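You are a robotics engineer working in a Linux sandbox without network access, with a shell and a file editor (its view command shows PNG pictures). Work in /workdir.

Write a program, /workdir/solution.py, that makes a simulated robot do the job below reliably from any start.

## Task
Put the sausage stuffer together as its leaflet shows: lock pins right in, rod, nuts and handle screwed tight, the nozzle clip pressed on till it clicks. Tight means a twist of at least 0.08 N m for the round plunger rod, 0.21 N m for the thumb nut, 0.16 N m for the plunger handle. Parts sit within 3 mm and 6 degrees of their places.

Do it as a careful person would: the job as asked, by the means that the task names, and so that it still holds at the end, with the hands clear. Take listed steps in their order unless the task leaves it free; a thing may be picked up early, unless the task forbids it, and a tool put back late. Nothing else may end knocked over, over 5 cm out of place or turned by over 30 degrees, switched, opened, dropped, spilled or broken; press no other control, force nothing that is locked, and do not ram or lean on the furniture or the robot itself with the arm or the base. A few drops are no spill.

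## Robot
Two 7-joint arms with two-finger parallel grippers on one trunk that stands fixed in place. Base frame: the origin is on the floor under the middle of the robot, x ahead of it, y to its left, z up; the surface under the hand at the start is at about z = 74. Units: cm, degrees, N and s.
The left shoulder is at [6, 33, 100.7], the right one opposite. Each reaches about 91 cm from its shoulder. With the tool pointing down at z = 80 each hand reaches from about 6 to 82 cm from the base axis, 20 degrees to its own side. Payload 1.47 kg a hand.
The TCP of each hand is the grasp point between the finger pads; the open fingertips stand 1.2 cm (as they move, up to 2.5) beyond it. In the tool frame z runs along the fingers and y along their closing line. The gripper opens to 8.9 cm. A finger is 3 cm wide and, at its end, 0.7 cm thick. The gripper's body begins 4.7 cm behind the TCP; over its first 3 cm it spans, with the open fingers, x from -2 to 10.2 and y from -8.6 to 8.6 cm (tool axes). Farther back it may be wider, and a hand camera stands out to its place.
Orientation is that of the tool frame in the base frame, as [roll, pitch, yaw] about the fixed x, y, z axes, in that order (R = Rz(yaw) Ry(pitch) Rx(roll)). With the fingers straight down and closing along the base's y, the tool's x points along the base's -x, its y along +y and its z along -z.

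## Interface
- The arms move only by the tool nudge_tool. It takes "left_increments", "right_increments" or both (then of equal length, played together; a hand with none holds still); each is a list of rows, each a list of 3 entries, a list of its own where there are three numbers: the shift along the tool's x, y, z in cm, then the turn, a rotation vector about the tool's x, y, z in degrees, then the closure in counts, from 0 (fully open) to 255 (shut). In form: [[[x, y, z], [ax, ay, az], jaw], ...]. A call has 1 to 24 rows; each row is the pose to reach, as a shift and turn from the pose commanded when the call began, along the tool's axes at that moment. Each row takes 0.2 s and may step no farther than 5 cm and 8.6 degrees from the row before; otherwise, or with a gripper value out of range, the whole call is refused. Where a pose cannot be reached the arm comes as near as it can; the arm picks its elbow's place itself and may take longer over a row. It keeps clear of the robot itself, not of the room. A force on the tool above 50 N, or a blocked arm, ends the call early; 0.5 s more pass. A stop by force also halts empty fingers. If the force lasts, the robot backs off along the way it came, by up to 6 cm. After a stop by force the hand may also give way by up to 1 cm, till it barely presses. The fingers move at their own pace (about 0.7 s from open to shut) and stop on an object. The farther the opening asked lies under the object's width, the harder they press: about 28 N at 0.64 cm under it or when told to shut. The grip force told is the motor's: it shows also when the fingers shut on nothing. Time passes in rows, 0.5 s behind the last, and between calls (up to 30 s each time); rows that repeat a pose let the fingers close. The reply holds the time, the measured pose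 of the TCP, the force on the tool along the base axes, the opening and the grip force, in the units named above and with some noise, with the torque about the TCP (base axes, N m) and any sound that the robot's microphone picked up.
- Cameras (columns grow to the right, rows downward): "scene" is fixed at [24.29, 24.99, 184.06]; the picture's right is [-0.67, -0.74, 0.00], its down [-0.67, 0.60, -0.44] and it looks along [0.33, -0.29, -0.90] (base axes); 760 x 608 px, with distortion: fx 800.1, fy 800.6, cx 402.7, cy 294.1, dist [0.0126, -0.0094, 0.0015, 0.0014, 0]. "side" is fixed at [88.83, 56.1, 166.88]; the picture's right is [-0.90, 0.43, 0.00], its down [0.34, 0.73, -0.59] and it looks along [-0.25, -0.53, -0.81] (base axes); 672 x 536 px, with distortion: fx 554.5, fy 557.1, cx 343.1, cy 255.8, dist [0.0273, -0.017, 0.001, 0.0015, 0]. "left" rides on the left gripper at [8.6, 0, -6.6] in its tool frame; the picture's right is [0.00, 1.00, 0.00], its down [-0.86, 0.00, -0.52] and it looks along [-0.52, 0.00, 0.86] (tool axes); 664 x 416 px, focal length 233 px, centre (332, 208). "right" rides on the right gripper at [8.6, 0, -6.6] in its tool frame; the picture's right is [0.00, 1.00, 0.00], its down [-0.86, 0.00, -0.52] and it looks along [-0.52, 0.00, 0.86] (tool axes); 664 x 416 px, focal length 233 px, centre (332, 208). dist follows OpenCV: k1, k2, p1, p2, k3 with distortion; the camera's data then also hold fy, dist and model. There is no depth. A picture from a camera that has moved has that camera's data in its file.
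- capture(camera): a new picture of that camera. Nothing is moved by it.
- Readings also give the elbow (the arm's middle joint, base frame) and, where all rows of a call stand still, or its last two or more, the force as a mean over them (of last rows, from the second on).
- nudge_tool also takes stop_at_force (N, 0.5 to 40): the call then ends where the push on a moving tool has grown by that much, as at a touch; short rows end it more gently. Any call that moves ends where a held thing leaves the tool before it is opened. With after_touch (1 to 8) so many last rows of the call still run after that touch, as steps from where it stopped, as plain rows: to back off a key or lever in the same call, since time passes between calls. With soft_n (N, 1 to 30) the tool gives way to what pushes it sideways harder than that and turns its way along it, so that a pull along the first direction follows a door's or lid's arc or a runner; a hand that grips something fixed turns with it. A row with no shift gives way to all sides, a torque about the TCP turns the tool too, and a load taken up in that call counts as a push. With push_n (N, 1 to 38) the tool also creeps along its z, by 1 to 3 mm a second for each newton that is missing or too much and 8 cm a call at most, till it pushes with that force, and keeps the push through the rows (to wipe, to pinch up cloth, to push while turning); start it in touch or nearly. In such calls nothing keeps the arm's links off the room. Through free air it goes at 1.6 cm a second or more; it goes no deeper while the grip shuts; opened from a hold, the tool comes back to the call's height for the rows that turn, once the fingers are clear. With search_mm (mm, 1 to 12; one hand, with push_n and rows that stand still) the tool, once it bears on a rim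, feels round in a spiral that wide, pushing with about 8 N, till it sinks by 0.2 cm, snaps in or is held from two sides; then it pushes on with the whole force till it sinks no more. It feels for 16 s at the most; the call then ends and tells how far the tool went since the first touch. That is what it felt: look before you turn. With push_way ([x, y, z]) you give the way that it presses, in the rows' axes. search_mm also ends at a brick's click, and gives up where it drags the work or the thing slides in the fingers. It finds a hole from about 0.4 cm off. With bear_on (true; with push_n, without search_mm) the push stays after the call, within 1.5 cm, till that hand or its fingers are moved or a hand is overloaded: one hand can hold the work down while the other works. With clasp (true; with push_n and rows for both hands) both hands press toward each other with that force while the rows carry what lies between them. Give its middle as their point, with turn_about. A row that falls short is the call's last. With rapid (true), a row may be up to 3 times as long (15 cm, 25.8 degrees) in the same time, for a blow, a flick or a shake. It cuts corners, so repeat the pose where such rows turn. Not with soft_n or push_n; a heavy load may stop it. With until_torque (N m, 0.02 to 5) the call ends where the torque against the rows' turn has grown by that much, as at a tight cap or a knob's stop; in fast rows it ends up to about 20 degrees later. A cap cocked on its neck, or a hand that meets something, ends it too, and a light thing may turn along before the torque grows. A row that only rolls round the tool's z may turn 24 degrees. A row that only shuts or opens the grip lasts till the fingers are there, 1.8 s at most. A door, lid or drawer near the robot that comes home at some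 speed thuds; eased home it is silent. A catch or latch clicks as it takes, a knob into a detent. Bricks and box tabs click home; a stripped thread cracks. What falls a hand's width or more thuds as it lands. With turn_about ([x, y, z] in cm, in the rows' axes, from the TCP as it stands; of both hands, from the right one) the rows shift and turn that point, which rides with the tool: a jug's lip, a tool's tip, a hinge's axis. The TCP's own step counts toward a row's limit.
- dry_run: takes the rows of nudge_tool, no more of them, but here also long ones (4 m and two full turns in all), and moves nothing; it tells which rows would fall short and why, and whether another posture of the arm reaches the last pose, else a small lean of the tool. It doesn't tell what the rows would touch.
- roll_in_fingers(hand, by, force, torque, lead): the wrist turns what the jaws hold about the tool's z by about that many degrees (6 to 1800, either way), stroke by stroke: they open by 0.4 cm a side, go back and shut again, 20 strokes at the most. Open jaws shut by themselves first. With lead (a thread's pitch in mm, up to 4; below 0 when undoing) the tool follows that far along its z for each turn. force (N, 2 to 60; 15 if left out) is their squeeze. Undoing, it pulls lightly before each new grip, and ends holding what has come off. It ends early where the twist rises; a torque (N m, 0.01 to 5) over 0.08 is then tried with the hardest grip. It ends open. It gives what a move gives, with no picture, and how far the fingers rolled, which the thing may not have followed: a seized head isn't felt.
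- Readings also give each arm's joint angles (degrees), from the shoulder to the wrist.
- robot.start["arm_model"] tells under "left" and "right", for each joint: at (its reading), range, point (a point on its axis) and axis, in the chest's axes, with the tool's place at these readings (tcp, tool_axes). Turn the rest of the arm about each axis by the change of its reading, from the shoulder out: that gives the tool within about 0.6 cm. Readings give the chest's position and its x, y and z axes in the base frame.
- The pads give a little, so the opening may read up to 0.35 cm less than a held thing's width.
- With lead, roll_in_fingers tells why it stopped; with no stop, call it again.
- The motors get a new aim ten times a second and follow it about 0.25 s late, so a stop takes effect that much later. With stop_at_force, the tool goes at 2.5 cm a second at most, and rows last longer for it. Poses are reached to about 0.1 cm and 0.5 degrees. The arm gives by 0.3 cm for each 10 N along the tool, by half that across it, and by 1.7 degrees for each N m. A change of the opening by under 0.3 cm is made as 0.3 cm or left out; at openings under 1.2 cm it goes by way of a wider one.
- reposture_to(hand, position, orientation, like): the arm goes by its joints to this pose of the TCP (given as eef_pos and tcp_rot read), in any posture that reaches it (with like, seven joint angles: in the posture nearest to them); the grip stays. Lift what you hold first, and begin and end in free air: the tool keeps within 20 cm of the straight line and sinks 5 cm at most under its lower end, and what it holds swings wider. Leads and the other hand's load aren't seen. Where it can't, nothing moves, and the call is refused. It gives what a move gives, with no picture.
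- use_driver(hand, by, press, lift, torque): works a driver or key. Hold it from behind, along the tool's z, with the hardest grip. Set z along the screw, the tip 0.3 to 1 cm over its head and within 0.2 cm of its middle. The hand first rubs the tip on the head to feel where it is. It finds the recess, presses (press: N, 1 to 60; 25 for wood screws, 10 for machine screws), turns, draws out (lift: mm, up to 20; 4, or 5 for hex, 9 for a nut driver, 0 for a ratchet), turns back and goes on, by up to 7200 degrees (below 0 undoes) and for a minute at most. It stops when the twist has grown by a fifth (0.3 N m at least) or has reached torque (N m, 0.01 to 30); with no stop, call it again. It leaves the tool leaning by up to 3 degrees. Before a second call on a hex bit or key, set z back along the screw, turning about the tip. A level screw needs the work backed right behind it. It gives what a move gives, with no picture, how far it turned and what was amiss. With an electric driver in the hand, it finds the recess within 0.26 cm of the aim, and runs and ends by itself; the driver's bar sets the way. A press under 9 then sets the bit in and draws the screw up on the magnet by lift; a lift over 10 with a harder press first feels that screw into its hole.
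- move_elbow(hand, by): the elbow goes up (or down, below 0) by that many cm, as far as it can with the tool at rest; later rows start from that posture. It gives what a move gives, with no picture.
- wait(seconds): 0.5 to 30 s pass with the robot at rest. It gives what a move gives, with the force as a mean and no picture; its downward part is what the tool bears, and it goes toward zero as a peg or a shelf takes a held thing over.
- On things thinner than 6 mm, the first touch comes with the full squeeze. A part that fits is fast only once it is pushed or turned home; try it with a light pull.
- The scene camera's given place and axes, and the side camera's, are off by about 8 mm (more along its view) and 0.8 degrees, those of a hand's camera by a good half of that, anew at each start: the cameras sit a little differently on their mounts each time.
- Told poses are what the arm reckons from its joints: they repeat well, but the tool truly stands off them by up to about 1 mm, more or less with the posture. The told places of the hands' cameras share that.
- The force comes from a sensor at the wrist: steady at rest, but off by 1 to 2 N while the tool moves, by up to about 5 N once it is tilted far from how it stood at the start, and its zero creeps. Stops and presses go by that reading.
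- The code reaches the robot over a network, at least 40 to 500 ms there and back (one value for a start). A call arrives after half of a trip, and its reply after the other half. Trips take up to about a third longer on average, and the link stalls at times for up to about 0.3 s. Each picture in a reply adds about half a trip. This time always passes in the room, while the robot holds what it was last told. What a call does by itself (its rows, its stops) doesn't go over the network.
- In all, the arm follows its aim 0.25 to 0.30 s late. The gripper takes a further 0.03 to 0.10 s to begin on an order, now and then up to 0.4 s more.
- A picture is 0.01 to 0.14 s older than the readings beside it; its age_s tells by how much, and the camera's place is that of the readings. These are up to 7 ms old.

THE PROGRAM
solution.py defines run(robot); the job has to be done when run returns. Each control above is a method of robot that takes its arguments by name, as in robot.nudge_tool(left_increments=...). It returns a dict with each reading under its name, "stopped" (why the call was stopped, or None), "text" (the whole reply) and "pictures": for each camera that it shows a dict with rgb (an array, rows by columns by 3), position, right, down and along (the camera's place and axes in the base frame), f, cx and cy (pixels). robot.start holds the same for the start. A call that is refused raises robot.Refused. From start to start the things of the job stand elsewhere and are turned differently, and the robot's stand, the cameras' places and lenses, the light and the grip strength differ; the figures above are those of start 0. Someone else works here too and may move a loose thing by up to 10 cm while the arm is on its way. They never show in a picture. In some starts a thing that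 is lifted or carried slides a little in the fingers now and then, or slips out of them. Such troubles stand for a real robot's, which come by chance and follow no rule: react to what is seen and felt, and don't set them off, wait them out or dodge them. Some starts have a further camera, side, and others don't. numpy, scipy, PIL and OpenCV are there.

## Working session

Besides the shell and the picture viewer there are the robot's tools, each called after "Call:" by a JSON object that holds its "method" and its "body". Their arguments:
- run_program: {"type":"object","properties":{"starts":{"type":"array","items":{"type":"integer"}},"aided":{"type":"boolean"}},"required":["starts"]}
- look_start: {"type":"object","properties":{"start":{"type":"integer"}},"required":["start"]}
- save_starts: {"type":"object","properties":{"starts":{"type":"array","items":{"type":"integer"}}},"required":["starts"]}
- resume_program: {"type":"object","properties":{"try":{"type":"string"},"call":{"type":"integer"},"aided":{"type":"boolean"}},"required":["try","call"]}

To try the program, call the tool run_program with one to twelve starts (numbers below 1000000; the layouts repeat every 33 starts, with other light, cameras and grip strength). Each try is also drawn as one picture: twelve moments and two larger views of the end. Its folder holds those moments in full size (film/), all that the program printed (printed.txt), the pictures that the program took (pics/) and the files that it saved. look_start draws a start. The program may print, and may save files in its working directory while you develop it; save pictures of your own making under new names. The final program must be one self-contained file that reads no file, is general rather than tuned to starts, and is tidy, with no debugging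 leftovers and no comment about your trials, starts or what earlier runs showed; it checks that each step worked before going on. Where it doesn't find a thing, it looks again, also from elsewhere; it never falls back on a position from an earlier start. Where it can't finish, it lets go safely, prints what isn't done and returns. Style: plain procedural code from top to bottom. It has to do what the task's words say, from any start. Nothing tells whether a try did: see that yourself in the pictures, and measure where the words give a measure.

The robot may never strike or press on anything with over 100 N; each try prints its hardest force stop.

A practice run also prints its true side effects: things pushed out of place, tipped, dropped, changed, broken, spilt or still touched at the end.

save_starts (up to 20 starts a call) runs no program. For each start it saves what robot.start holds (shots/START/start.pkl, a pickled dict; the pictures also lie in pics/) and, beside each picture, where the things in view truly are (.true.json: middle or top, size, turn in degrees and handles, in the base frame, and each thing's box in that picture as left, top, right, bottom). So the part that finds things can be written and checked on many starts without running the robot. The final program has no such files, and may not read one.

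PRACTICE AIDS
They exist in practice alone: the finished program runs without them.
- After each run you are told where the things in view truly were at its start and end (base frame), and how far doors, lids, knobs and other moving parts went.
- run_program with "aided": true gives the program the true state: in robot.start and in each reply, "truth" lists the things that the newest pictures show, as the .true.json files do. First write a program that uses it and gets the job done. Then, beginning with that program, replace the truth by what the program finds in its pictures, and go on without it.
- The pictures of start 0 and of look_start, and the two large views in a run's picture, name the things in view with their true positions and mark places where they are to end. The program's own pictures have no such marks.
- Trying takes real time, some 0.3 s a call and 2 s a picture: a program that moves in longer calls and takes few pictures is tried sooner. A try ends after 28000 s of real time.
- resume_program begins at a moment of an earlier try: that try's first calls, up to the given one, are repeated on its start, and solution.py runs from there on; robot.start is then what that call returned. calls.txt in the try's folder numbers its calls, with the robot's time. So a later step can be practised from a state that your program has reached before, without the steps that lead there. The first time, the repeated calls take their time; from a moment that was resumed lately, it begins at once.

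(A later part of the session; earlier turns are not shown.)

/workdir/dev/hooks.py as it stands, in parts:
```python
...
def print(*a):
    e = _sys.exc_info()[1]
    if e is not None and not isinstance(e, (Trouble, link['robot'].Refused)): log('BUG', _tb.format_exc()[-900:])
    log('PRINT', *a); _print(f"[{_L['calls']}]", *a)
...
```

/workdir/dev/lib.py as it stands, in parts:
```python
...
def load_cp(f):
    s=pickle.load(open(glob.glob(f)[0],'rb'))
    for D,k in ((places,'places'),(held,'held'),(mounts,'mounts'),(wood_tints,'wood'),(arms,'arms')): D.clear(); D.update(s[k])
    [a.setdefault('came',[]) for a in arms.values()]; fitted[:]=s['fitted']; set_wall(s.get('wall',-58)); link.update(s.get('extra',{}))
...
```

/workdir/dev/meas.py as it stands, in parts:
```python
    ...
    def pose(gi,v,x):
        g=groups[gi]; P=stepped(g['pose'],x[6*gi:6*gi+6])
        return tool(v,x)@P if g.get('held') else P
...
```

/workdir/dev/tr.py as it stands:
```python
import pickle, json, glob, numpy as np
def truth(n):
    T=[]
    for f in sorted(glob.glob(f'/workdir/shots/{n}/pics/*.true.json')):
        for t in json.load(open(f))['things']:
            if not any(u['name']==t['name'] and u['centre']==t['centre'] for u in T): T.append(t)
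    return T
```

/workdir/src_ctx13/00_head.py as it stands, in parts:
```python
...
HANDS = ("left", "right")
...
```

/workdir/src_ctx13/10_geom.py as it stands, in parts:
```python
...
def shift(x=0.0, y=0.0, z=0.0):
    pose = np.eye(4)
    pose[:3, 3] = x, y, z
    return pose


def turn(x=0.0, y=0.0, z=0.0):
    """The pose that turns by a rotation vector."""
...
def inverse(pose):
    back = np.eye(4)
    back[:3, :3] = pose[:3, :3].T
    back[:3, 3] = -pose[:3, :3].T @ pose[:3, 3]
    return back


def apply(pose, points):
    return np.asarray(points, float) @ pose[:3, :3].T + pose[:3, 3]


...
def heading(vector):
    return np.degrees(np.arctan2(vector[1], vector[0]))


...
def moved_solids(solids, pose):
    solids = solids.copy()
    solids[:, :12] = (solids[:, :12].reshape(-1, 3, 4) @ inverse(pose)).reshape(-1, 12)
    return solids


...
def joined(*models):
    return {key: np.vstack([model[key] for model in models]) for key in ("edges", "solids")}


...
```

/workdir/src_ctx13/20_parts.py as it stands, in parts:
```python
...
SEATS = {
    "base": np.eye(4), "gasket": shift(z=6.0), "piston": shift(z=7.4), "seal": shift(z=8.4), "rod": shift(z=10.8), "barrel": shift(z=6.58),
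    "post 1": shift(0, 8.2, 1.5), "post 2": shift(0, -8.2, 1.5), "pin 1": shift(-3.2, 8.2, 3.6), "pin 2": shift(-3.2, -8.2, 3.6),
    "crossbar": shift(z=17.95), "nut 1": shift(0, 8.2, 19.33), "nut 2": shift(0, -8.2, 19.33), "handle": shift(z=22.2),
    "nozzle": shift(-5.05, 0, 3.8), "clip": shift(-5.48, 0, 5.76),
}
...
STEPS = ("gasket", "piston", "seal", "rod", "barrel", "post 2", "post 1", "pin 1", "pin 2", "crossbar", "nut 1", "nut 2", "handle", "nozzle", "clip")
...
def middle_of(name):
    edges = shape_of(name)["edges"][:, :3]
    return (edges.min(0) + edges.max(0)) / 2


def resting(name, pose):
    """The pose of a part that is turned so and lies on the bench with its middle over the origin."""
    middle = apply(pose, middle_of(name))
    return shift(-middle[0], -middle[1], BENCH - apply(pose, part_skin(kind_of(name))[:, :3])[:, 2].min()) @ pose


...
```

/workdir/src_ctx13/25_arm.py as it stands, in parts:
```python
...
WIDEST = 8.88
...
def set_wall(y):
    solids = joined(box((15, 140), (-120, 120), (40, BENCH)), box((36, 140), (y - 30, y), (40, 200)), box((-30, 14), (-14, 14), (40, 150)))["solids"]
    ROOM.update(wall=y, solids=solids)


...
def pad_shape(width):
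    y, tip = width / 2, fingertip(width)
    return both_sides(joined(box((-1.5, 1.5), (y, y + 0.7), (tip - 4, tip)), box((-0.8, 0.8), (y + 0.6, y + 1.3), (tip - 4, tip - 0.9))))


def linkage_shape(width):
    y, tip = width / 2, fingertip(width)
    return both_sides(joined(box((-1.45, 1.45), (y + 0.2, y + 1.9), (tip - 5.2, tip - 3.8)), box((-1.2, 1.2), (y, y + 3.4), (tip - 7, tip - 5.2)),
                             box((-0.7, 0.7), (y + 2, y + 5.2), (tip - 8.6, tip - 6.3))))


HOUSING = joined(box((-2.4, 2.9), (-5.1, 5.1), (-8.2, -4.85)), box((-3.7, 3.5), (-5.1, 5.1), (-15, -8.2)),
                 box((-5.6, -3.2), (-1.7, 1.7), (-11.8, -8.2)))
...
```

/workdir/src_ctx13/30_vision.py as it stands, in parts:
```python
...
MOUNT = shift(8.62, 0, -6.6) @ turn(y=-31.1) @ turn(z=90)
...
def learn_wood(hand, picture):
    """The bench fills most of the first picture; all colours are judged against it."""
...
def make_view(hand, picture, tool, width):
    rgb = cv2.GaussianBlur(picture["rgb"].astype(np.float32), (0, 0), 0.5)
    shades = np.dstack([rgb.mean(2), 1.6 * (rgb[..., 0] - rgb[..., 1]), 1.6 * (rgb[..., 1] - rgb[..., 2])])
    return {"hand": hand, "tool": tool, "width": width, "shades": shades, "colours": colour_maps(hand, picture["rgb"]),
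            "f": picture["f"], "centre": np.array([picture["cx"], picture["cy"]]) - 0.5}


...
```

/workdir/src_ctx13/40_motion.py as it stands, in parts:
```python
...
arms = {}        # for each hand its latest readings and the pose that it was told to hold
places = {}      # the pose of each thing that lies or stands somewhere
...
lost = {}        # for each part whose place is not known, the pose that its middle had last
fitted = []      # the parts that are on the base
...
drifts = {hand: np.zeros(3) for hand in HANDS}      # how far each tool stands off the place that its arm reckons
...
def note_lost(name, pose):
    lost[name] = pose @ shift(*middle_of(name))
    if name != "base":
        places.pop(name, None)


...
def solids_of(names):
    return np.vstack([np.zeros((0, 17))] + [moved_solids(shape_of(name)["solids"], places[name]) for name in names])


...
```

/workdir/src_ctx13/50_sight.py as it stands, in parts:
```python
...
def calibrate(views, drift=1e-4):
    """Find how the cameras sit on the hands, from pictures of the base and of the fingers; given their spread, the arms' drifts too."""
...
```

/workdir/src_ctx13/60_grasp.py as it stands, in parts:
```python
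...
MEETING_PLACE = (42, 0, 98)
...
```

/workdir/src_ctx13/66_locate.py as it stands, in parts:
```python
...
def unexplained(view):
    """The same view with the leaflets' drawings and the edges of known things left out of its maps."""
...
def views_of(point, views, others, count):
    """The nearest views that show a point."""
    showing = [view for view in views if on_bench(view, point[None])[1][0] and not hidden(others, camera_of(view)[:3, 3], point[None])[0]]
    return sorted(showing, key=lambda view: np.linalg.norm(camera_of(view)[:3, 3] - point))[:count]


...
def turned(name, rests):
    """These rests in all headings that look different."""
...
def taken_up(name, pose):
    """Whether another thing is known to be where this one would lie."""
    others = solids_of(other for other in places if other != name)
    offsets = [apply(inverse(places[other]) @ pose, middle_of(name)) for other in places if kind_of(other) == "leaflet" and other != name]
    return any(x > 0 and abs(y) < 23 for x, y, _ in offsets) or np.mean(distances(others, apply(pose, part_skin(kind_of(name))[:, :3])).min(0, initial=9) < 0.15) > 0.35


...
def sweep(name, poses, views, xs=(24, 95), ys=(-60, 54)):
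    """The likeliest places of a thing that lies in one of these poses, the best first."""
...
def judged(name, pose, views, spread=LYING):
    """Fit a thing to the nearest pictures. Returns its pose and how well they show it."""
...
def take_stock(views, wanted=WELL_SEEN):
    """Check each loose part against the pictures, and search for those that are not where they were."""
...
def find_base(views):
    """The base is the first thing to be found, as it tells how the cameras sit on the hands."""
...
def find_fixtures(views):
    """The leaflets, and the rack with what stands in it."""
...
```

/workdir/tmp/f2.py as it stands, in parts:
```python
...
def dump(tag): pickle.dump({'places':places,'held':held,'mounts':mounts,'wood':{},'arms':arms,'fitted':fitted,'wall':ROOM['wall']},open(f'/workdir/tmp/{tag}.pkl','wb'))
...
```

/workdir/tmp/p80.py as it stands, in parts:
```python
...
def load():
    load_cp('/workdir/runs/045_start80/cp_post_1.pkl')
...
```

View /tmp/b.png

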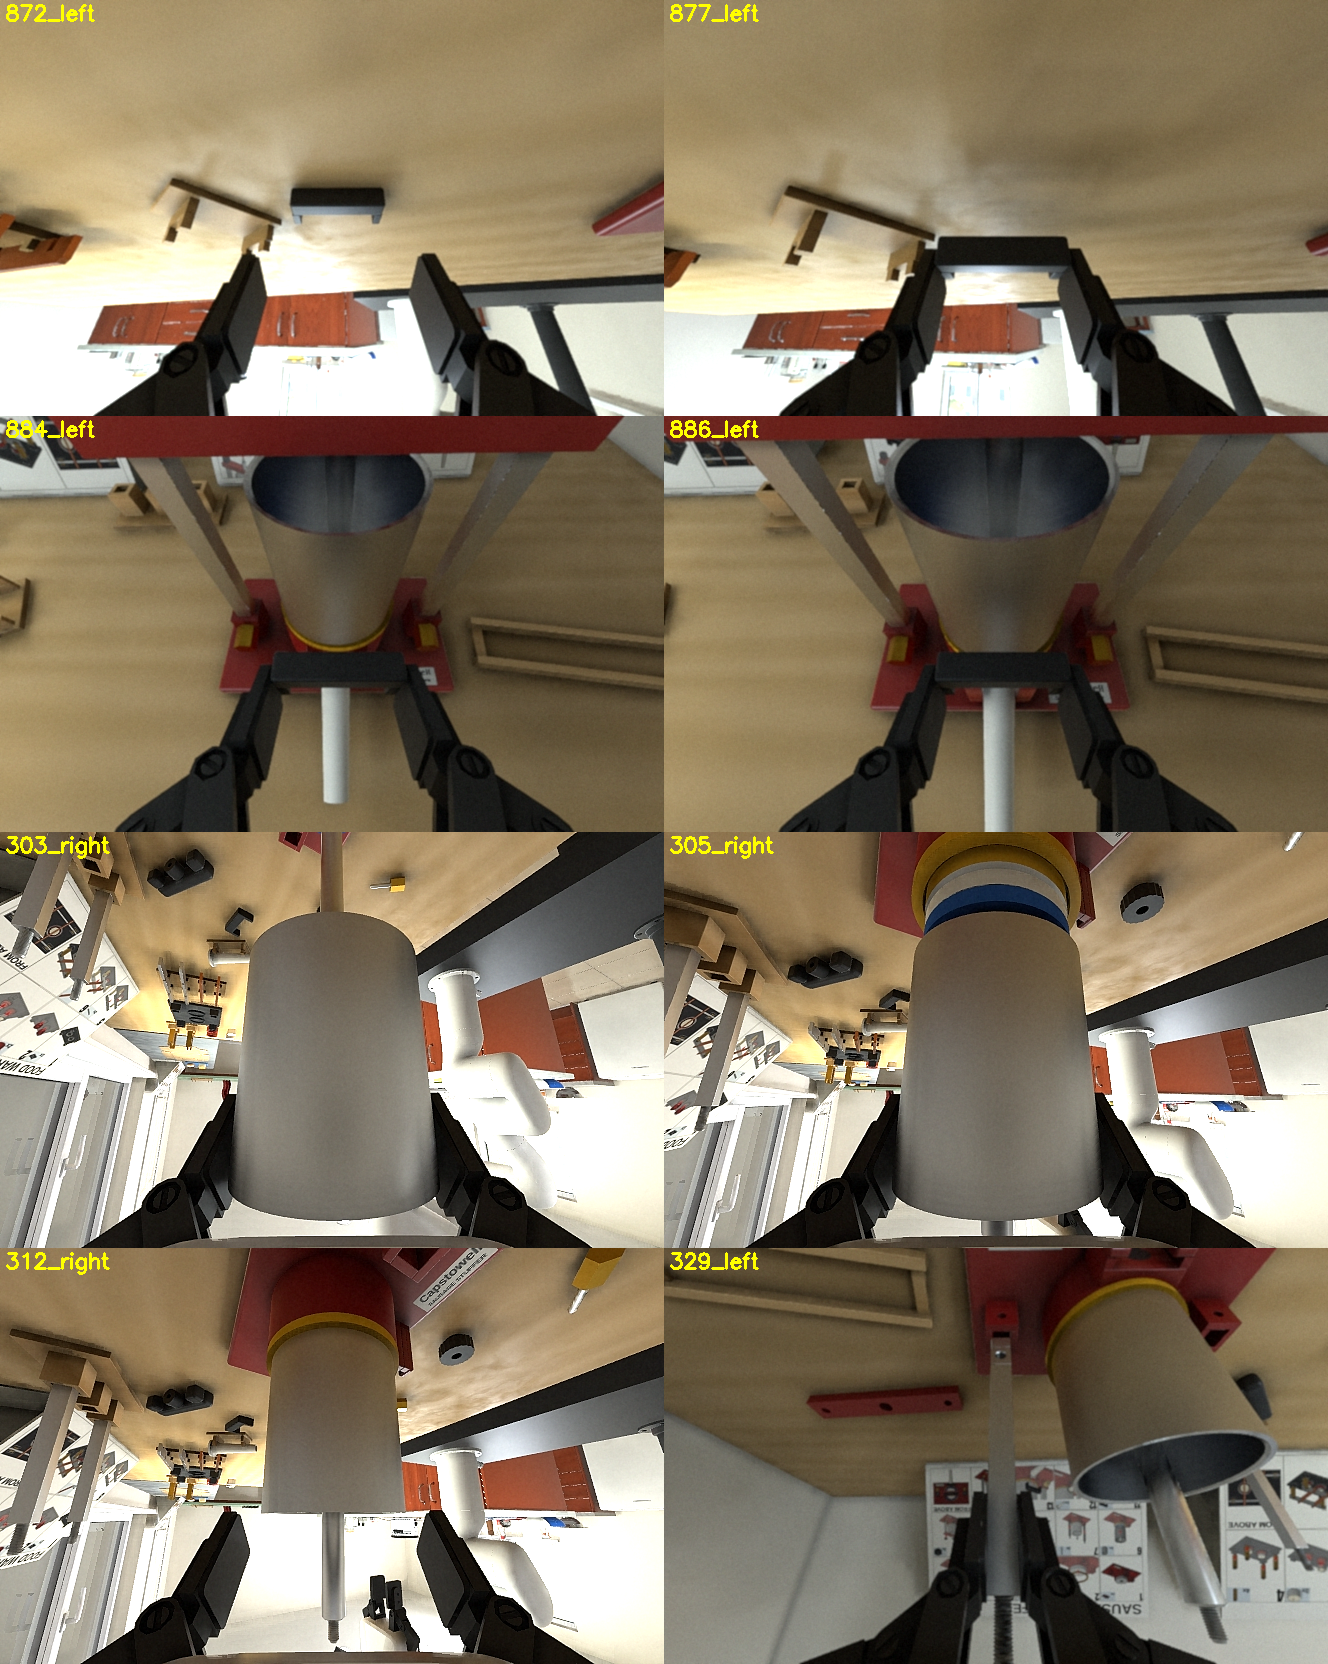

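```bash
cd /workdir; cat dev/lib.py dev/fake.py dev/truthpose.py; cat runs/048_start112/pics/287_left.json | tr -d ' \n'; echo; for d in runs/04[457]_start*; do echo -n "$(basename $d): "; awk '/CHECKPOINT clip/{f=1} f' $d/log.txt | grep -E "inserted clip|pressed, short|snap|click" | sed -E 's/.*inserted clip/ins/; s/.*pressed, short/short/; s/.*(snap|click).*/SNAP/' | tr '\n' ';'; echo; done; for s in 114 115 116 117; do tail -22 runs/048_start$s/calls.txt | awk '{printf "%.1f%s ",$2-p,substr($4,1,1); p=$2}'; echo; done
```

```text
import sys,pickle,glob,json,time,os
sys.path.insert(0,'/workdir/dev')
for f in sorted(glob.glob('/workdir/src/*.py')): exec(compile(open(f).read(),f,'exec'))
np.set_printoptions(precision=2,suppress=True,linewidth=170)
def load_cp(f):
    s=pickle.load(open(glob.glob(f)[0],'rb'))
    for D,k in ((places,'places'),(held,'held'),(mounts,'mounts'),(wood_tints,'wood'),(arms,'arms')): D.clear(); D.update(s[k])
    [a.setdefault('came',[]) for a in arms.values()]; fitted[:]=s['fitted']; set_wall(s.get('wall',-58)); link.update(s.get('extra',{}))
def who(tool,width,without=()):
    r=sorted((round(float(hand_gap(solids_of([n]),tool,width)),2),n) for n in places if n not in without)
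    return r[:2]
# kinematic stand-in: no physics, no pictures
exec(open('/workdir/dev/lib.py').read())
exec(open('/workdir/dev/truthpose.py').read())
from tr import truth
import warnings; warnings.filterwarnings('ignore')
WALL={n:-49.1 for n in range(33)}; WALL.update({n:-54.1 for n in (0,6,17,20,24,32)}); WALL.update({n:-59.1 for n in (3,4,8,18,23)})
NOTES=[]
def note(*a): NOTES.append(' '.join(str(x) for x in a))
class Fake:
    class Refused(Exception): pass
    def __init__(s,start):
        s.start=start; s.q={h:np.array(start[h+'_joint angles']) for h in HANDS}; s.w={h:8.88 for h in HANDS}; s.target={h:0 for h in HANDS}; s.t=0; s.calls=0
        s.T={h:forward(h,s.q[h])[0][0] for h in HANDS}
    def reply(s):
        r={'stopped':None,'t':s.t}; s.calls+=1
        for h in HANDS:
            r.update({h+'_eef_pos':s.T[h][:3,3],h+'_tcp_rot':Rotation.from_matrix(s.T[h][:3,:3]).as_euler('xyz',degrees=True),h+'_joint angles':s.q[h],h+'_grip_width':s.w[h],h+'_grip_force':0,h+'_wrist_force':[0,0,0],h+'_torque':[0,0,0]})
        return r
    def ik(s,h,T,q):
        q=q.copy()
        for _ in range(12):
            Ts=forward(h,np.vstack([q,q+1e-3*np.eye(7)]))[0]; e=step_between(Ts[0],T)
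            if abs(e).max()<0.01: break
            J=np.array([step_between(Ts[0],x) for x in Ts[1:]]).T/1e-3
            q=np.clip(q+np.clip(J.T@np.linalg.solve(J@J.T+1e-4*np.eye(6),e),-8,8),LOWEST,HIGHEST)
        return q,abs(step_between(forward(h,q)[0][0],T)).max()
    def nudge_tool(s,**k):
        for h in HANDS:
            rows=k.get(h+'_increments')
            if not rows: continue
            T0=s.T[h]; worst=0
            for i,(a,b,j) in enumerate(rows):
                if i%4==3 or i==len(rows)-1:
                    T=stepped(T0,np.r_[a,b]); s.q[h],miss=s.ik(h,T,s.q[h]); worst=max(worst,miss); s.T[h]=T
            s.t+=0.2*len(rows)+0.8
            if worst>0.15: note('SHORT',link.get('now'),h,round(worst,2),s.q[h].round())
            if wall_room(h,s.q[h])[0]<1.0 and np.any(a): note('WALL',link.get('now'),wall_room(h,s.q[h]).round(1))
            s.w[h]=max(WIDEST*(1-j/255),s.target[h] if j==255 else 0)
        return s.reply()
    def reposture_to(s,hand,position,orientation,like):
        T=shift(*position); T[:3,:3]=Rotation.from_euler('xyz',orientation,degrees=True).as_matrix()
        s.t+=1.5+abs(np.array(like)-s.q[hand]).max()/40; s.q[hand]=s.ik(hand,T,np.array(like))[0]; s.T[hand]=T
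        return s.reply()
    def wait(s,seconds): s.t+=seconds; return s.reply()
def look(hand): return {'hand':hand,'tool':arms[hand]['pose'],'width':arms[hand]['width']}
def refit(name,*a,**k): return places[name],0.9
def look_again(name,*a,**k): return places[name],0.9
def refit_machine(v): return 0.9
def on_its_seat(*a): return True
def refit_top(n,v): return 0.9
def refit_held(v,*a,**k): return held[v['hand']][1],0.9
_grasp=grasp
def grasp(name,grip,*a,**k):
    link['robot'].target[grip['hand']]=grip['width']; return _grasp(name,grip,*a,**k)
def load_start(n):
    s=pickle.load(open(f'/workdir/shots/{n}/start.pkl','rb'))
    for D in (places,held,lost,arms,link): D.clear()
    fitted.clear(); NOTES.clear(); set_wall(WALL[n%33]); link['robot']=Fake(s); take_readings(link['robot'].reply())
    P=truth_poses(truth(n)); P.update(truth_fixtures(P)); return P
NAMES={'stuffer base':'base','yellow gasket':'gasket','white piston':'piston','blue seal':'seal','steel barrel':'barrel','square post':'post','lock pin':'pin','red crossbar':'crossbar','white nozzle':'nozzle','thumb nut':'nut','round plunger rod':'rod','plunger handle':'handle','nozzle clip':'clip'}
def truth_poses(T,flip=False):
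    P={}; cnt={}
    for t in sorted(T,key=lambda t:-t['centre'][1]):
        if t['name'] not in NAMES: continue
        k=NAMES[t['name']]; n=k
        if k in('post','pin','nut'): cnt[k]=cnt.get(k,0)+1; n=f'{k} {cnt[k]}'
        R=turn(z=t['yaw']+90)
        if k in('handle','clip') and t['tilt']>45: R=R@turn(y=-90 if flip else 90)
        if k=='crossbar' or k=='post': R=turn(z=wrapped(t['yaw']+90,180))
        mid=np.array([0,0,3.7]) if k=='base' else middle_of(k)
        P[n]=shift(*t['centre'])@R@shift(*-mid)
        if k in('base','piston','barrel','nut','crossbar') and t['foot_top_z'][0]<74.1: P[n][2,3]=BENCH
    return P
def truth_fixtures(P):
    g,s=P['gasket'][:3,3],P['seal'][:3,3]; m=(g*1.06+s*0.94)/2
    F={'rails':shift(m[0],m[1],BENCH)@turn(z=heading(g-s)-90)}
    if 'rod' in P: F['rack']=shift(*P['rod'][:2,3],BENCH)@turn(z=heading(P['post 1'][:3,0]))
    if 'nozzle' in P: F['cradle']=shift(z=-2.8)@P['nozzle']
    b=P['base'][:3,3]
    F['leaflet']=shift(b[0]+10.5,b[1],BENCH)
    return F
{"position":[46.09,13.93,106.36],"right":[0.0883,0.9961,-0.0008],"down":[0.6922,-0.0608,0.7191],"along":[0.7162,-0.0641,-0.6949],"f":233.0,"cx":332.0,"cy":208.0,"age_s":0.044}
044_start36: ins 0.01 -0.05 0.05 0.02 -0.15 0.11;SNAP;
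044_start37: 
044_start38: ins 0.00 0.00 0.03 -0.27 -0.47 -0.09;SNAP;
044_start39: ins -0.01 -0.10 0.53 0.07 -0.10 0.00;SNAP;
044_start40: ins -0.02 -0.00 0.07 -0.01 -0.34 0.32;SNAP;
044_start41: ins 0.02 -0.03 -0.04 0.02 -0.28 -0.11;SNAP;
044_start42: ins 0.08 -0.01 -0.06 -0.17 -0.10 0.23;SNAP;
044_start43: ins 0.07 -0.04 0.20 -0.13 -0.61 0.14;SNAP;
044_start44: ins -0.01 -0.03 0.11 0.08 -0.26 -0.26;SNAP;
044_start45: ins -0.00 -0.03 0.02 0.06 -0.30 0.09;SNAP;
044_start46: 
044_start47: ins 0.06 0.01 0.17 -0.00 -0.38 0.21;SNAP;
045_start48: ins -0.12 0.00 0.68 0.22 -0.21 0.14;SNAP;
045_start49: ins -0.02 0.01 0.04 0.07 -0.35 0.15;SNAP;
045_start50: ins -0.01 0.00 0.17 0.02 -0.32 0.28;SNAP;
045_start51: ins 0.01 0.03 0.05 -0.04 -0.41 0.06;SNAP;
045_start52: ins 0.02 0.02 0.12 0.14 -0.52 0.14;SNAP;
045_start53: ins -0.06 0.00 0.35 -0.12 -0.16 0.13;SNAP;
045_start54: ins 0.02 0.01 0.15 -0.05 -0.30 -0.10;SNAP;
045_start55: ins 0.04 -0.01 0.14 0.06 -0.21 0.12;SNAP;
045_start56: ins 0.00 -0.00 -0.05 0.07 -0.22 0.07;SNAP;
045_start70: ins -0.03 -0.03 0.11 -0.15 -0.20 0.20;SNAP;
045_start79: ins 0.05 -0.02 0.32 -0.02 0.06 0.13;SNAP;
045_start80: 
047_start57: ins -0.02 -0.03 0.16 -0.04 -0.29 -0.29;SNAP;
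047_start58: ins 0.03 -0.03 0.13 0.02 -0.42 -0.06;SNAP;
047_start59: ins 0.03 -0.08 -0.01 -0.03 0.02 0.10;SNAP;
047_start60: ins 0.02 -0.02 0.17 -0.02 0.00 0.14;SNAP;
047_start61: ins 0.02 0.00 0.13 -0.24 -0.41 -0.01;SNAP;
047_start62: ins -0.04 -0.06 0.15 -0.16 -0.29 -0.15;SNAP;
047_start63: ins 0.00 -0.05 0.06 -0.12 -0.26 0.21;SNAP;
047_start64: ins -0.01 0.01 0.04 -0.16 -0.28 0.15;SNAP;
047_start65: ins -0.05 0.02 0.07 0.05 -0.24 -0.15;SNAP;
047_start80: ins -0.01 -0.03 0.19 -0.00 -0.44 0.10;SNAP;
047_start83: ins -0.05 -0.04 0.13 0.15 -0.11 0.04;SNAP;
047_start99: ins -0.03 -0.04 0.09 0.12 -0.28 -0.09;SNAP;
1443.9n 1.7n 0.4c 6.1r 2.6r 2.1r 1.8r 1.7r 0.4c 2.6n 0.4c 2.0n 4.2n 3.5n 1.3n 2.3n 0.4c 3.3r 2.8r 2.8r 1.8r 1.1r 
1281.3n 1.5n 0.0c 6.9r 3.3r 1.9r 2.6r 1.4r 0.1c 2.2n 0.1c 1.5n 3.4n 3.0n 1.0n 2.1n 0.0c 9.4r 2.4r 2.6r 1.2r 0.8r 
1510.8n 1.4n 0.0c 4.6r 2.5r 2.2r 1.3r 0.1c 2.0n 0.1c 1.4n 3.6n 2.8n 1.0n 2.0n 0.1c 9.2r 1.2r 2.2r 2.3r 1.0r 0.8r 
1225.0n 0.1c 3.5r 1.5r 2.1r 2.0r 2.7r 2.1r 1.3r 0.1c 2.1n 0.2c 1.5n 4.1n 3.1n 1.0n 2.1n 0.1c 2.1r 2.3r 2.2r 0.9r 
```

```bash
cd /workdir && sed -n 336,376p solution.py; sed -n 520,572p solution.py; sed -n 1071,1092p solution.py; sed -n 1105,1128p solution.py; sed -n 1385,1427p solution.py
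```

```text
         "handle": [(0, 0, 0), (0, 90, 0), (0, 180, 0)], "clip": [(0, 90, 0), (0, 0, 0), (0, 180, 0)],
         "nut": [(0, 0, 0), (0, 90, 0), (0, 180, 0)], "barrel": [(0, 0, 0), (0, 90, 0)], "crossbar": [(0, 0, 0), (0, 90, 0)],
         "piston": [(0, 0, 0), (0, 143, 0)]}


def kind_of(name):
    return name.split()[0]


def shape_of(name):
    return SHAPES[kind_of(name)]


def middle_of(name):
    edges = shape_of(name)["edges"][:, :3]
    return (edges.min(0) + edges.max(0)) / 2


def resting(name, pose):
    """The pose of a part that is turned so and lies on the bench with its middle over the origin."""
    middle = apply(pose, middle_of(name))
    return shift(-middle[0], -middle[1], BENCH - apply(pose, part_skin(kind_of(name))[:, :3])[:, 2].min()) @ pose


def rests_of(name):
    return [resting(name, turn(*angles)) for angles in RESTS.get(kind_of(name), [(0, 0, 0)])]


# ---------------------------------------------------------------- the arms

SHOULDERS = {"left": np.array([6.0, 33.0, 100.7]), "right": np.array([6.0, -33.0, 100.7])}
SIGNS = {"left": np.array([-1, 1, -1, 1, -1, 1, -1]), "right": np.ones(7)}
LOWEST, HIGHEST = np.array([-175, -116, -175, -3, -175, -95, -175]), np.array([175, 118, 175, 181, 175, 178, 175])
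UPPER_ARM, FOREARM, WRIST, FLANGE = np.array([(5.25, 0, 29.3), (-7.75, 0, 34.25), (-7.6, 0, 9.7), (0, 0, 14.97)])
ELBOW_BALLS = np.array([(0, 0, 0, 6.5), (0, -8, 0, 5), (-3.5, -4.5, 5, 5), (-7.75, -1, 10, 5.2), (-7.75, 0, 15, 5), (-7.75, 0, 20, 4.8)])
WRIST_BALLS = np.array([(0, -3.5, -10, 4.4), (0, -6, -5, 4.2), (0, -6, 0, 4.5), (0, 0, 0, 6)])
WIDEST = 8.88
DOWN = turn(y=180)
ROOM = {}        # the y of the wall on the right, and the solids of that wall, the bench and the robot's trunk


MOUNT = shift(8.62, 0, -6.6) @ turn(y=-31.1) @ turn(z=90)
mounts = {hand: MOUNT for hand in HANDS}
wood_tints = {}


def tints(rgb):
    """Red over green, green over blue and brightness, all as logarithms."""
    logs = np.log(cv2.GaussianBlur(rgb.astype(np.float32), (0, 0), 0.6) + 6)
    return logs[..., 0] - logs[..., 1], logs[..., 1] - logs[..., 2], logs[..., 1]


def learn_wood(hand, picture):
    """The bench fills most of the first picture; all colours are judged against it."""
    warm, yellow, _ = (plane[40:230, 130:530].ravel() for plane in tints(picture["rgb"]))
    tint = np.median(warm), np.median(yellow)
    for width in (0.15, 0.1, 0.06):
        near = np.hypot(warm - tint[0], yellow - tint[1]) < width
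        tint = np.median(warm[near]), np.median(yellow[near])
    wood_tints[hand] = tint


def colour_maps(hand, rgb):
    """For each colour of the kit, how much each pixel looks like it."""
    warm, yellow, light = tints(rgb)
    warm, yellow = warm - wood_tints[hand][0], yellow - wood_tints[hand][1]
    wood = (np.hypot(warm, yellow) < 0.11).astype(np.float32)
    level = np.median(light[wood > 0]) if wood.sum() > 500 else np.percentile(light, 70)
    total, weight = (cv2.resize(cv2.GaussianBlur(cv2.resize(plane, (42, 26), interpolation=cv2.INTER_AREA), (0, 0), 3),
                                wood.shape[::-1]) for plane in (wood * light, wood))
    light = light - (total + 0.05 * level) / (weight + 0.05)
    red = ramp(warm, 0.15, 0.55) * ramp(yellow, 0.4, 0.15)
    blue = ramp(-warm - yellow, 0.7, 1.2)
    black = ramp(-light - yellow, 0.6, 1.3) * ramp(warm, 0.3, 0.12) * (1 - blue)
    grey = ramp(-yellow, 0.1, 0.26) * ramp(warm, 0.15, 0) * (1 - blue)
    white = grey * ramp(light, -0.35, 0.05)
    return np.dstack([0 * red, red, ramp(yellow, 0.15, 0.65), blue, black, white, grey * (1 - black)]).astype(np.float32)


def make_view(hand, picture, tool, width):
    rgb = cv2.GaussianBlur(picture["rgb"].astype(np.float32), (0, 0), 0.5)
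    shades = np.dstack([rgb.mean(2), 1.6 * (rgb[..., 0] - rgb[..., 1]), 1.6 * (rgb[..., 1] - rgb[..., 2])])
    return {"hand": hand, "tool": tool, "width": width, "shades": shades, "colours": colour_maps(hand, picture["rgb"]),
            "f": picture["f"], "centre": np.array([picture["cx"], picture["cy"]]) - 0.5}


def camera_of(view):
    return view["tool"] @ mounts[view["hand"]]


def pixels_of(view, seen):
    """The pixels of points that are given in the camera's axes."""
    return view["centre"] + view["f"] * seen[..., :2] / np.maximum(seen[..., 2:], 0.1)

def calibrate(views, drift=1e-4):
    """Find how the cameras sit on the hands, from pictures of the base and of the fingers; given their spread, the arms' drifts too."""
    start, others = levelled(places["base"], BENCH), solids_of(name for name in places if name != "base")
    pads = [finger_edges(view["width"]) for view in views]
    blinds = [np.vstack([others, view["robot"]]) for view in views]

    def scenes(numbers):
        base, own, rows = stepped(start, numbers[:6]), dict(zip(HANDS, numbers[6:].reshape(2, 9))), []
        for view, edges, blind in zip(views, pads, blinds):
            tool = shift(*own[view["hand"]][6:]) @ view["tool"]
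            camera = tool @ stepped(mounts[view["hand"]], own[view["hand"]][:6])
            rows += [(view, camera, SHAPES["base"], base, blind), (view, camera, edges, tool, others[:0])]
        return rows

    numbers, share, _ = fit(scenes, (1, 1, 1e-4, 1e-4, 1e-4, 3) + (0.3, 0.3, 0.3, 0.5, 0.5, 0.5, drift, drift, drift) * 2, (12, 9, 6, 4, 3, 2, 2))
    places["base"] = stepped(start, numbers[:6])
    for hand, own in zip(HANDS, numbers[6:].reshape(2, 9)):
        mounts[hand], drifts[hand] = stepped(mounts[hand], own[:6]), drifts[hand] + own[6:]
        arms[hand].update({key: shift(*own[6:]) @ arms[hand][key] for key in ("pose", "aim")})
    return share


    "seal": [((0, 3.49, 0.39), Y, 1.03, 0.55, 0.17, 0)],
    "piston": [((0, 0, 2.75), Y, 2.4, 1.0, 0.55, 0), ((0, 0, 0.5), Y, 7.92, 0.48, 0.5, 5)],
    "rod": [((0, 0, 10.6), Y, 1.4, 0.8, 0.9, 0), ((0, 0, 8.0), Y, 1.4, 0.8, 2, 1), ((0, 0, 5.5), Y, 1.4, 0.8, 2, 1), ((0, 0, 2.0), Y, 1.4, 0.8, 2, 2)],
    "barrel": [((0, 0, z), Y, 8.7, 0.09, 2.2, cost) for z, cost in ((7, 0), (5.5, 0.5), (8.5, 0.5))],
    "post": [((0, 0, z), axis, 1.4, 0.7, 2, cost) for z, cost in ((9, 0), (11.5, 0.5), (14, 1), (15.3, 1), (5.5, 3), (2, 4)) for axis in (X, Y)],
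    "pin": [((0.9, 0, 0), Y, 1.85, 0.8, 0.8, 0)],
    "crossbar": [((0, y, 0.7), X, 3.2, 0.9, 0.55, abs(y) / 2) for y in (0, 3)] + [((0, 4, 0.7), Z, 1.4, 0.9, 1.4, 1)],
    "nut": [((0, 0, 1.15), Y, 2.94, 0.9, 0.65, 0), ((0, 0, 1.7), Y, 2.94, 0.9, 0.65, 2)],
    "handle": [((0, 0, 2.1), X, 2.1, 0.9, 1.0, 0), ((0, 0, 1.57), Z, 3.14, 0.9, 0.9, 0), ((0, 3.8, 1.57), Z, 3.14, 0.9, 0.9, 0.5)],
    "nozzle": [((-3.9, 0, 0), Y, 2.15, 0.8, 0.9, 0)],
    "clip": [((0, 0, 0.3), Y, 5.9, 0.7, 0.9, 0), ((0, 0, 0.7), Z, 1.38, 0.5, 0.6, 3), ((0, 0, 0.7), X, 1.38, 0.7, 0.6, 3)],
}
# How far each part goes in, along its way, from where it can first touch.
TRAVELS = {"gasket": 1.4, "piston": 0.2, "seal": 1.0, "rod": 1.35, "barrel": 16.8, "post": 3.3, "pin": 3.0, "crossbar": 5.4,
           "nut": 1.25, "handle": 1.3, "nozzle": 3.7, "clip": 1.4}
LEADING = {"barrel": (0.0, 0, 0), "post": (0.0, 0, 0), "pin": (5.0, 0, 0), "nozzle": (0.0, 0, 0)}
SHORT = {"gasket": 1.6, "seal": 1.0, "pin": 1.4}
STANDOFF = 5.0
MEETING_PLACE = (42, 0, 98)
SCREWED = ("rod", "nut", "handle")
PASSED = ("rod", "post", "crossbar", "handle", "nozzle", "clip", "barrel", "piston")


def way_of(name):

CELL = 4.0
IN_CELL = np.array([(x, y, 0) for x, y in itertools.product(np.arange(-1.75, 2, 0.5), repeat=2)])
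RAISED = {"gasket": 1.2, "seal": 1.2, "nozzle": 1.0, "post": 0.8, "rod": 0.8}      # by their rails, cradle and rack
LYING, LEANING, PROPPED = (0.6, 0.6, 0.05, 0, 0, 6), (0.6, 0.6, 0.5, 8, 8, 6), (0.6, 0.6, 0.8, 4, 4, 10)
WELL_SEEN = 0.55
OFFSETS = ((0, 0), (5, -7), (-4, 7))      # of the cameras, for the first look over the bench and for further ones
LARGEST_FIRST = ("base", "post 1", "post 2", "rod", "barrel", "piston", "nozzle", "gasket", "seal", "crossbar", "handle", "clip",
                 "pin 1", "pin 2", "nut 1", "nut 2")


def edge_maps(view):
    """For eight outward directions and each colour, how clearly the picture shows such an edge near every other pixel."""
    if "maps" not in view:
        planes = cv2.GaussianBlur(np.dstack([view["shades"], view["colours"]]), (0, 0), 0.7)
        down, right = np.gradient(planes, axis=(0, 1))
        maps = []
        for cosine, sine in about_z(np.arange(0, 360, 45))[:, :2, 0].astype(np.float32):
            out, along = cosine * right + sine * down, cosine * down[..., :3] - sine * right[..., :3]
            clear = np.maximum(np.linalg.norm(out[..., :3], axis=2) - 0.7 * np.linalg.norm(along, axis=2), 0) / (planes[..., 0] + 12)
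            tint = 0.3 + 0.9 * np.clip(-3 * out[..., 3:], -0.2, 0.8)
            tint[..., STEEL] = 0.7
            maps.append(cv2.GaussianBlur(cv2.dilate(tint * (clear / (clear + 0.04))[..., None], np.ones((3, 3))), (0, 0), 1.3)[::2, ::2])
        view["maps"] = (np.array(maps) - 0.6 * cv2.GaussianBlur(np.mean(maps, axis=0), (0, 0), 4)).astype(np.float16)
    return view["maps"]


def map_index(view, points):
    pixels = pixels_of(view, apply(inverse(camera_of(view)), points))[..., ::-1]
    return np.moveaxis(np.clip(pixels / 2 + 0.5, 0, np.array(edge_maps(view).shape[1:3]) - 1).astype(int), -1, 0)


def unexplained(view):
    """The same view with the leaflets' drawings and the edges of known things left out of its maps."""
    rows, columns = 2 * np.indices(edge_maps(view).shape[1:3])
    rays = np.c_[(np.c_[columns.ravel(), rows.ravel()] - view["centre"]) / view["f"], np.ones(rows.size)]
    boards = solids_of(name for name in places if kind_of(name) == "leaflet")
    known = hidden(boards, camera_of(view)[:3, 3], apply(camera_of(view), 150 * rays)).reshape(rows.shape).astype(np.uint8)
    for name, pose in places.items():
        edge = outline(view, shape_of(name), pose, solids_of(other for other in places if other != name))
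        known[tuple(map_index(view, apply(pose, edge["points"])))] = 1
    return dict(view, maps=edge_maps(view) * (cv2.dilate(known, np.ones((5, 5))) == 0)[..., None])
```

```bash
cd /workdir && cat > dev/off.py <<'E'
exec(open('/workdir/dev/lib.py').read())
import warnings; warnings.filterwarnings('ignore')
def pic(run,n):
    j=json.load(open(f'/workdir/runs/{run}/pics/{n}.json')); j['rgb']=cv2.imread(f'/workdir/runs/{run}/pics/{n}.png')[:,:,::-1]; return j
def oview(run,n,width=WIDEST):
    j=pic(run,n); hand=n.split('_')[1]; C=np.eye(4); C[:3,:3]=Rotation.from_matrix(np.c_[j['right'],j['down'],j['along']]).as_matrix(); C[:3,3]=j['position']
    tool=shift(*drifts[hand])@C@inverse(MOUNT); v=make_view(hand,j,tool,width)
    v['robot']=moved_solids(joined(pad_shape(width),linkage_shape(width),HOUSING)['solids'],tool); return v
def begin(run,first,close):
    set_wall(-49)
    for h in HANDS: learn_wood(h,pic(run,'000_'+h)); arms[h]={'pose':np.eye(4),'aim':np.eye(4)}
    views=[oview(run,n) for n in first]
    print(find_base(views)); find_fixtures(views)
    lost.update({name: shift(*MEETING_PLACE) for name in SEATS if name not in places}); take_stock(views)
    calibrate(views+[oview(run,n) for n in close],0.1)
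    for kind in ("post", "pin", "nut"):
        places[kind + " 2"], places[kind + " 1"] = sorted((places[kind + " 1"], places[kind + " 2"]), key=lambda pose: pose[1, 3])
    print('lost',list(lost),{n:p[:3,3] for n,p in places.items()})
    pickle.dump(dict(places=places,held={},mounts=mounts,wood=wood_tints,arms=arms,fitted=[],drifts=drifts,wall=-49),open(f'/tmp/{run}.pkl','wb'))
if __name__=='__main__' and len(sys.argv)>1 and sys.argv[1]=='begin':
    run=sys.argv[2]; ns=sorted(os.path.basename(f)[:-4] for f in glob.glob(f'/workdir/runs/{run}/pics/0*.png'))[4:]
    begin(run,ns[:8],ns[8:14 if run.endswith('112') else 13])
E
(python3 dev/off.py begin 048_start112 > /tmp/o112.txt 2>&1 &) ; time python3 dev/off.py begin 048_start113; sleep 3; cat /tmp/o112.txt; nproc
```

```text
True
lost [] {'base': array([71.53,  9.35, 74.  ]), 'leaflet 1': array([83.92, 59.06, 74.06]), 'leaflet 2': array([85.39,  3.74, 74.07]), 'post 1': array([78.58, 35.51, 74.83]), 'rod': array([78.57, 30.51, 74.78]), 'post 2': array([78.54, 25.46, 74.81]), 'rack': array([78.55, 30.48, 73.98]), 'barrel': array([ 77.7 , -15.36,  74.03]), 'piston': array([ 73.85, -32.44,  73.94]), 'nozzle': array([64.89, 47.08, 76.82]), 'gasket': array([ 54.25, -12.09,  75.23]), 'seal': array([ 52.17, -23.42,  75.25]), 'crossbar': array([ 67.65, -16.29,  74.04]), 'handle': array([70.64, 28.94, 75.09]), 'clip': array([60.95, 36.53, 74.67]), 'pin 1': array([56.07, 15.03, 74.83]), 'pin 2': array([56.36,  8.38, 74.81]), 'nut 1': array([44.49,  5.43, 74.  ]), 'nut 2': array([54.87, -0.41, 74.01])}
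2
real	1m23.461s
user	1m22.756s
sys	0m0.300s
```

```bash
cd /workdir && sleep 20; cat /tmp/o112.txt; cat > dev/t112.py <<'E'
exec(open('/workdir/dev/off.py').read())
run='048_start112'; load_cp(f'/tmp/{run}.pkl'); drifts.update(pickle.load(open(f'/tmp/{run}.pkl','rb'))['drifts'])
places['base']=shift(62.4,2.2,74)@turn(z=-6)
for n in STEPS[:5]: places[n]=places['base']@SEATS[n]; fitted.append(n)
print('rack',places['rack'][:3,3],heading(places['rack'][:3,0]),'post 2',places['post 2'][:3,3])
old=places['post 2']; note_lost('post 2',shift(-8,-12,10)@old)
for group in (['285_left','287_left','289_left','291_left','295_right','297_right','300_right','302_right'],['307_left','309_left','311_left','313_left','317_right','319_right','322_right','324_right']):
    views=[oview(run,n) for n in group]
    p,s=judged('post 2',old,views); print('judged at old place',p[:3,3],round(s,2),'near',len(views_of(apply(old,middle_of('post'))+Z,views,solids_of(places),5)),'taken',taken_up('post 2',old))
    print('post 1',judged('post 1',places['post 1'],views)[1])
    vs=[unexplained(v) for v in views]; usual=[shift(z=0.8)@resting('post',np.eye(4))]
    print([q[:2,3] for q in sweep('post 2',turned('post 2',usual),vs)])
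E
time python3 dev/t112.py
```

```text
Traceback (most recent call last):
  File "/workdir/dev/t112.py", line 2, in <module>
    run='048_start112'; load_cp(f'/tmp/{run}.pkl'); drifts.update(pickle.load(open(f'/tmp/{run}.pkl','rb'))['drifts'])
                        ~~~~~~~^^^^^^^^^^^^^^^^^^^
  File "<string>", line 6, in load_cp
IndexError: list index out of range

real	0m0.527s
user	0m0.445s
sys	0m0.037s
```

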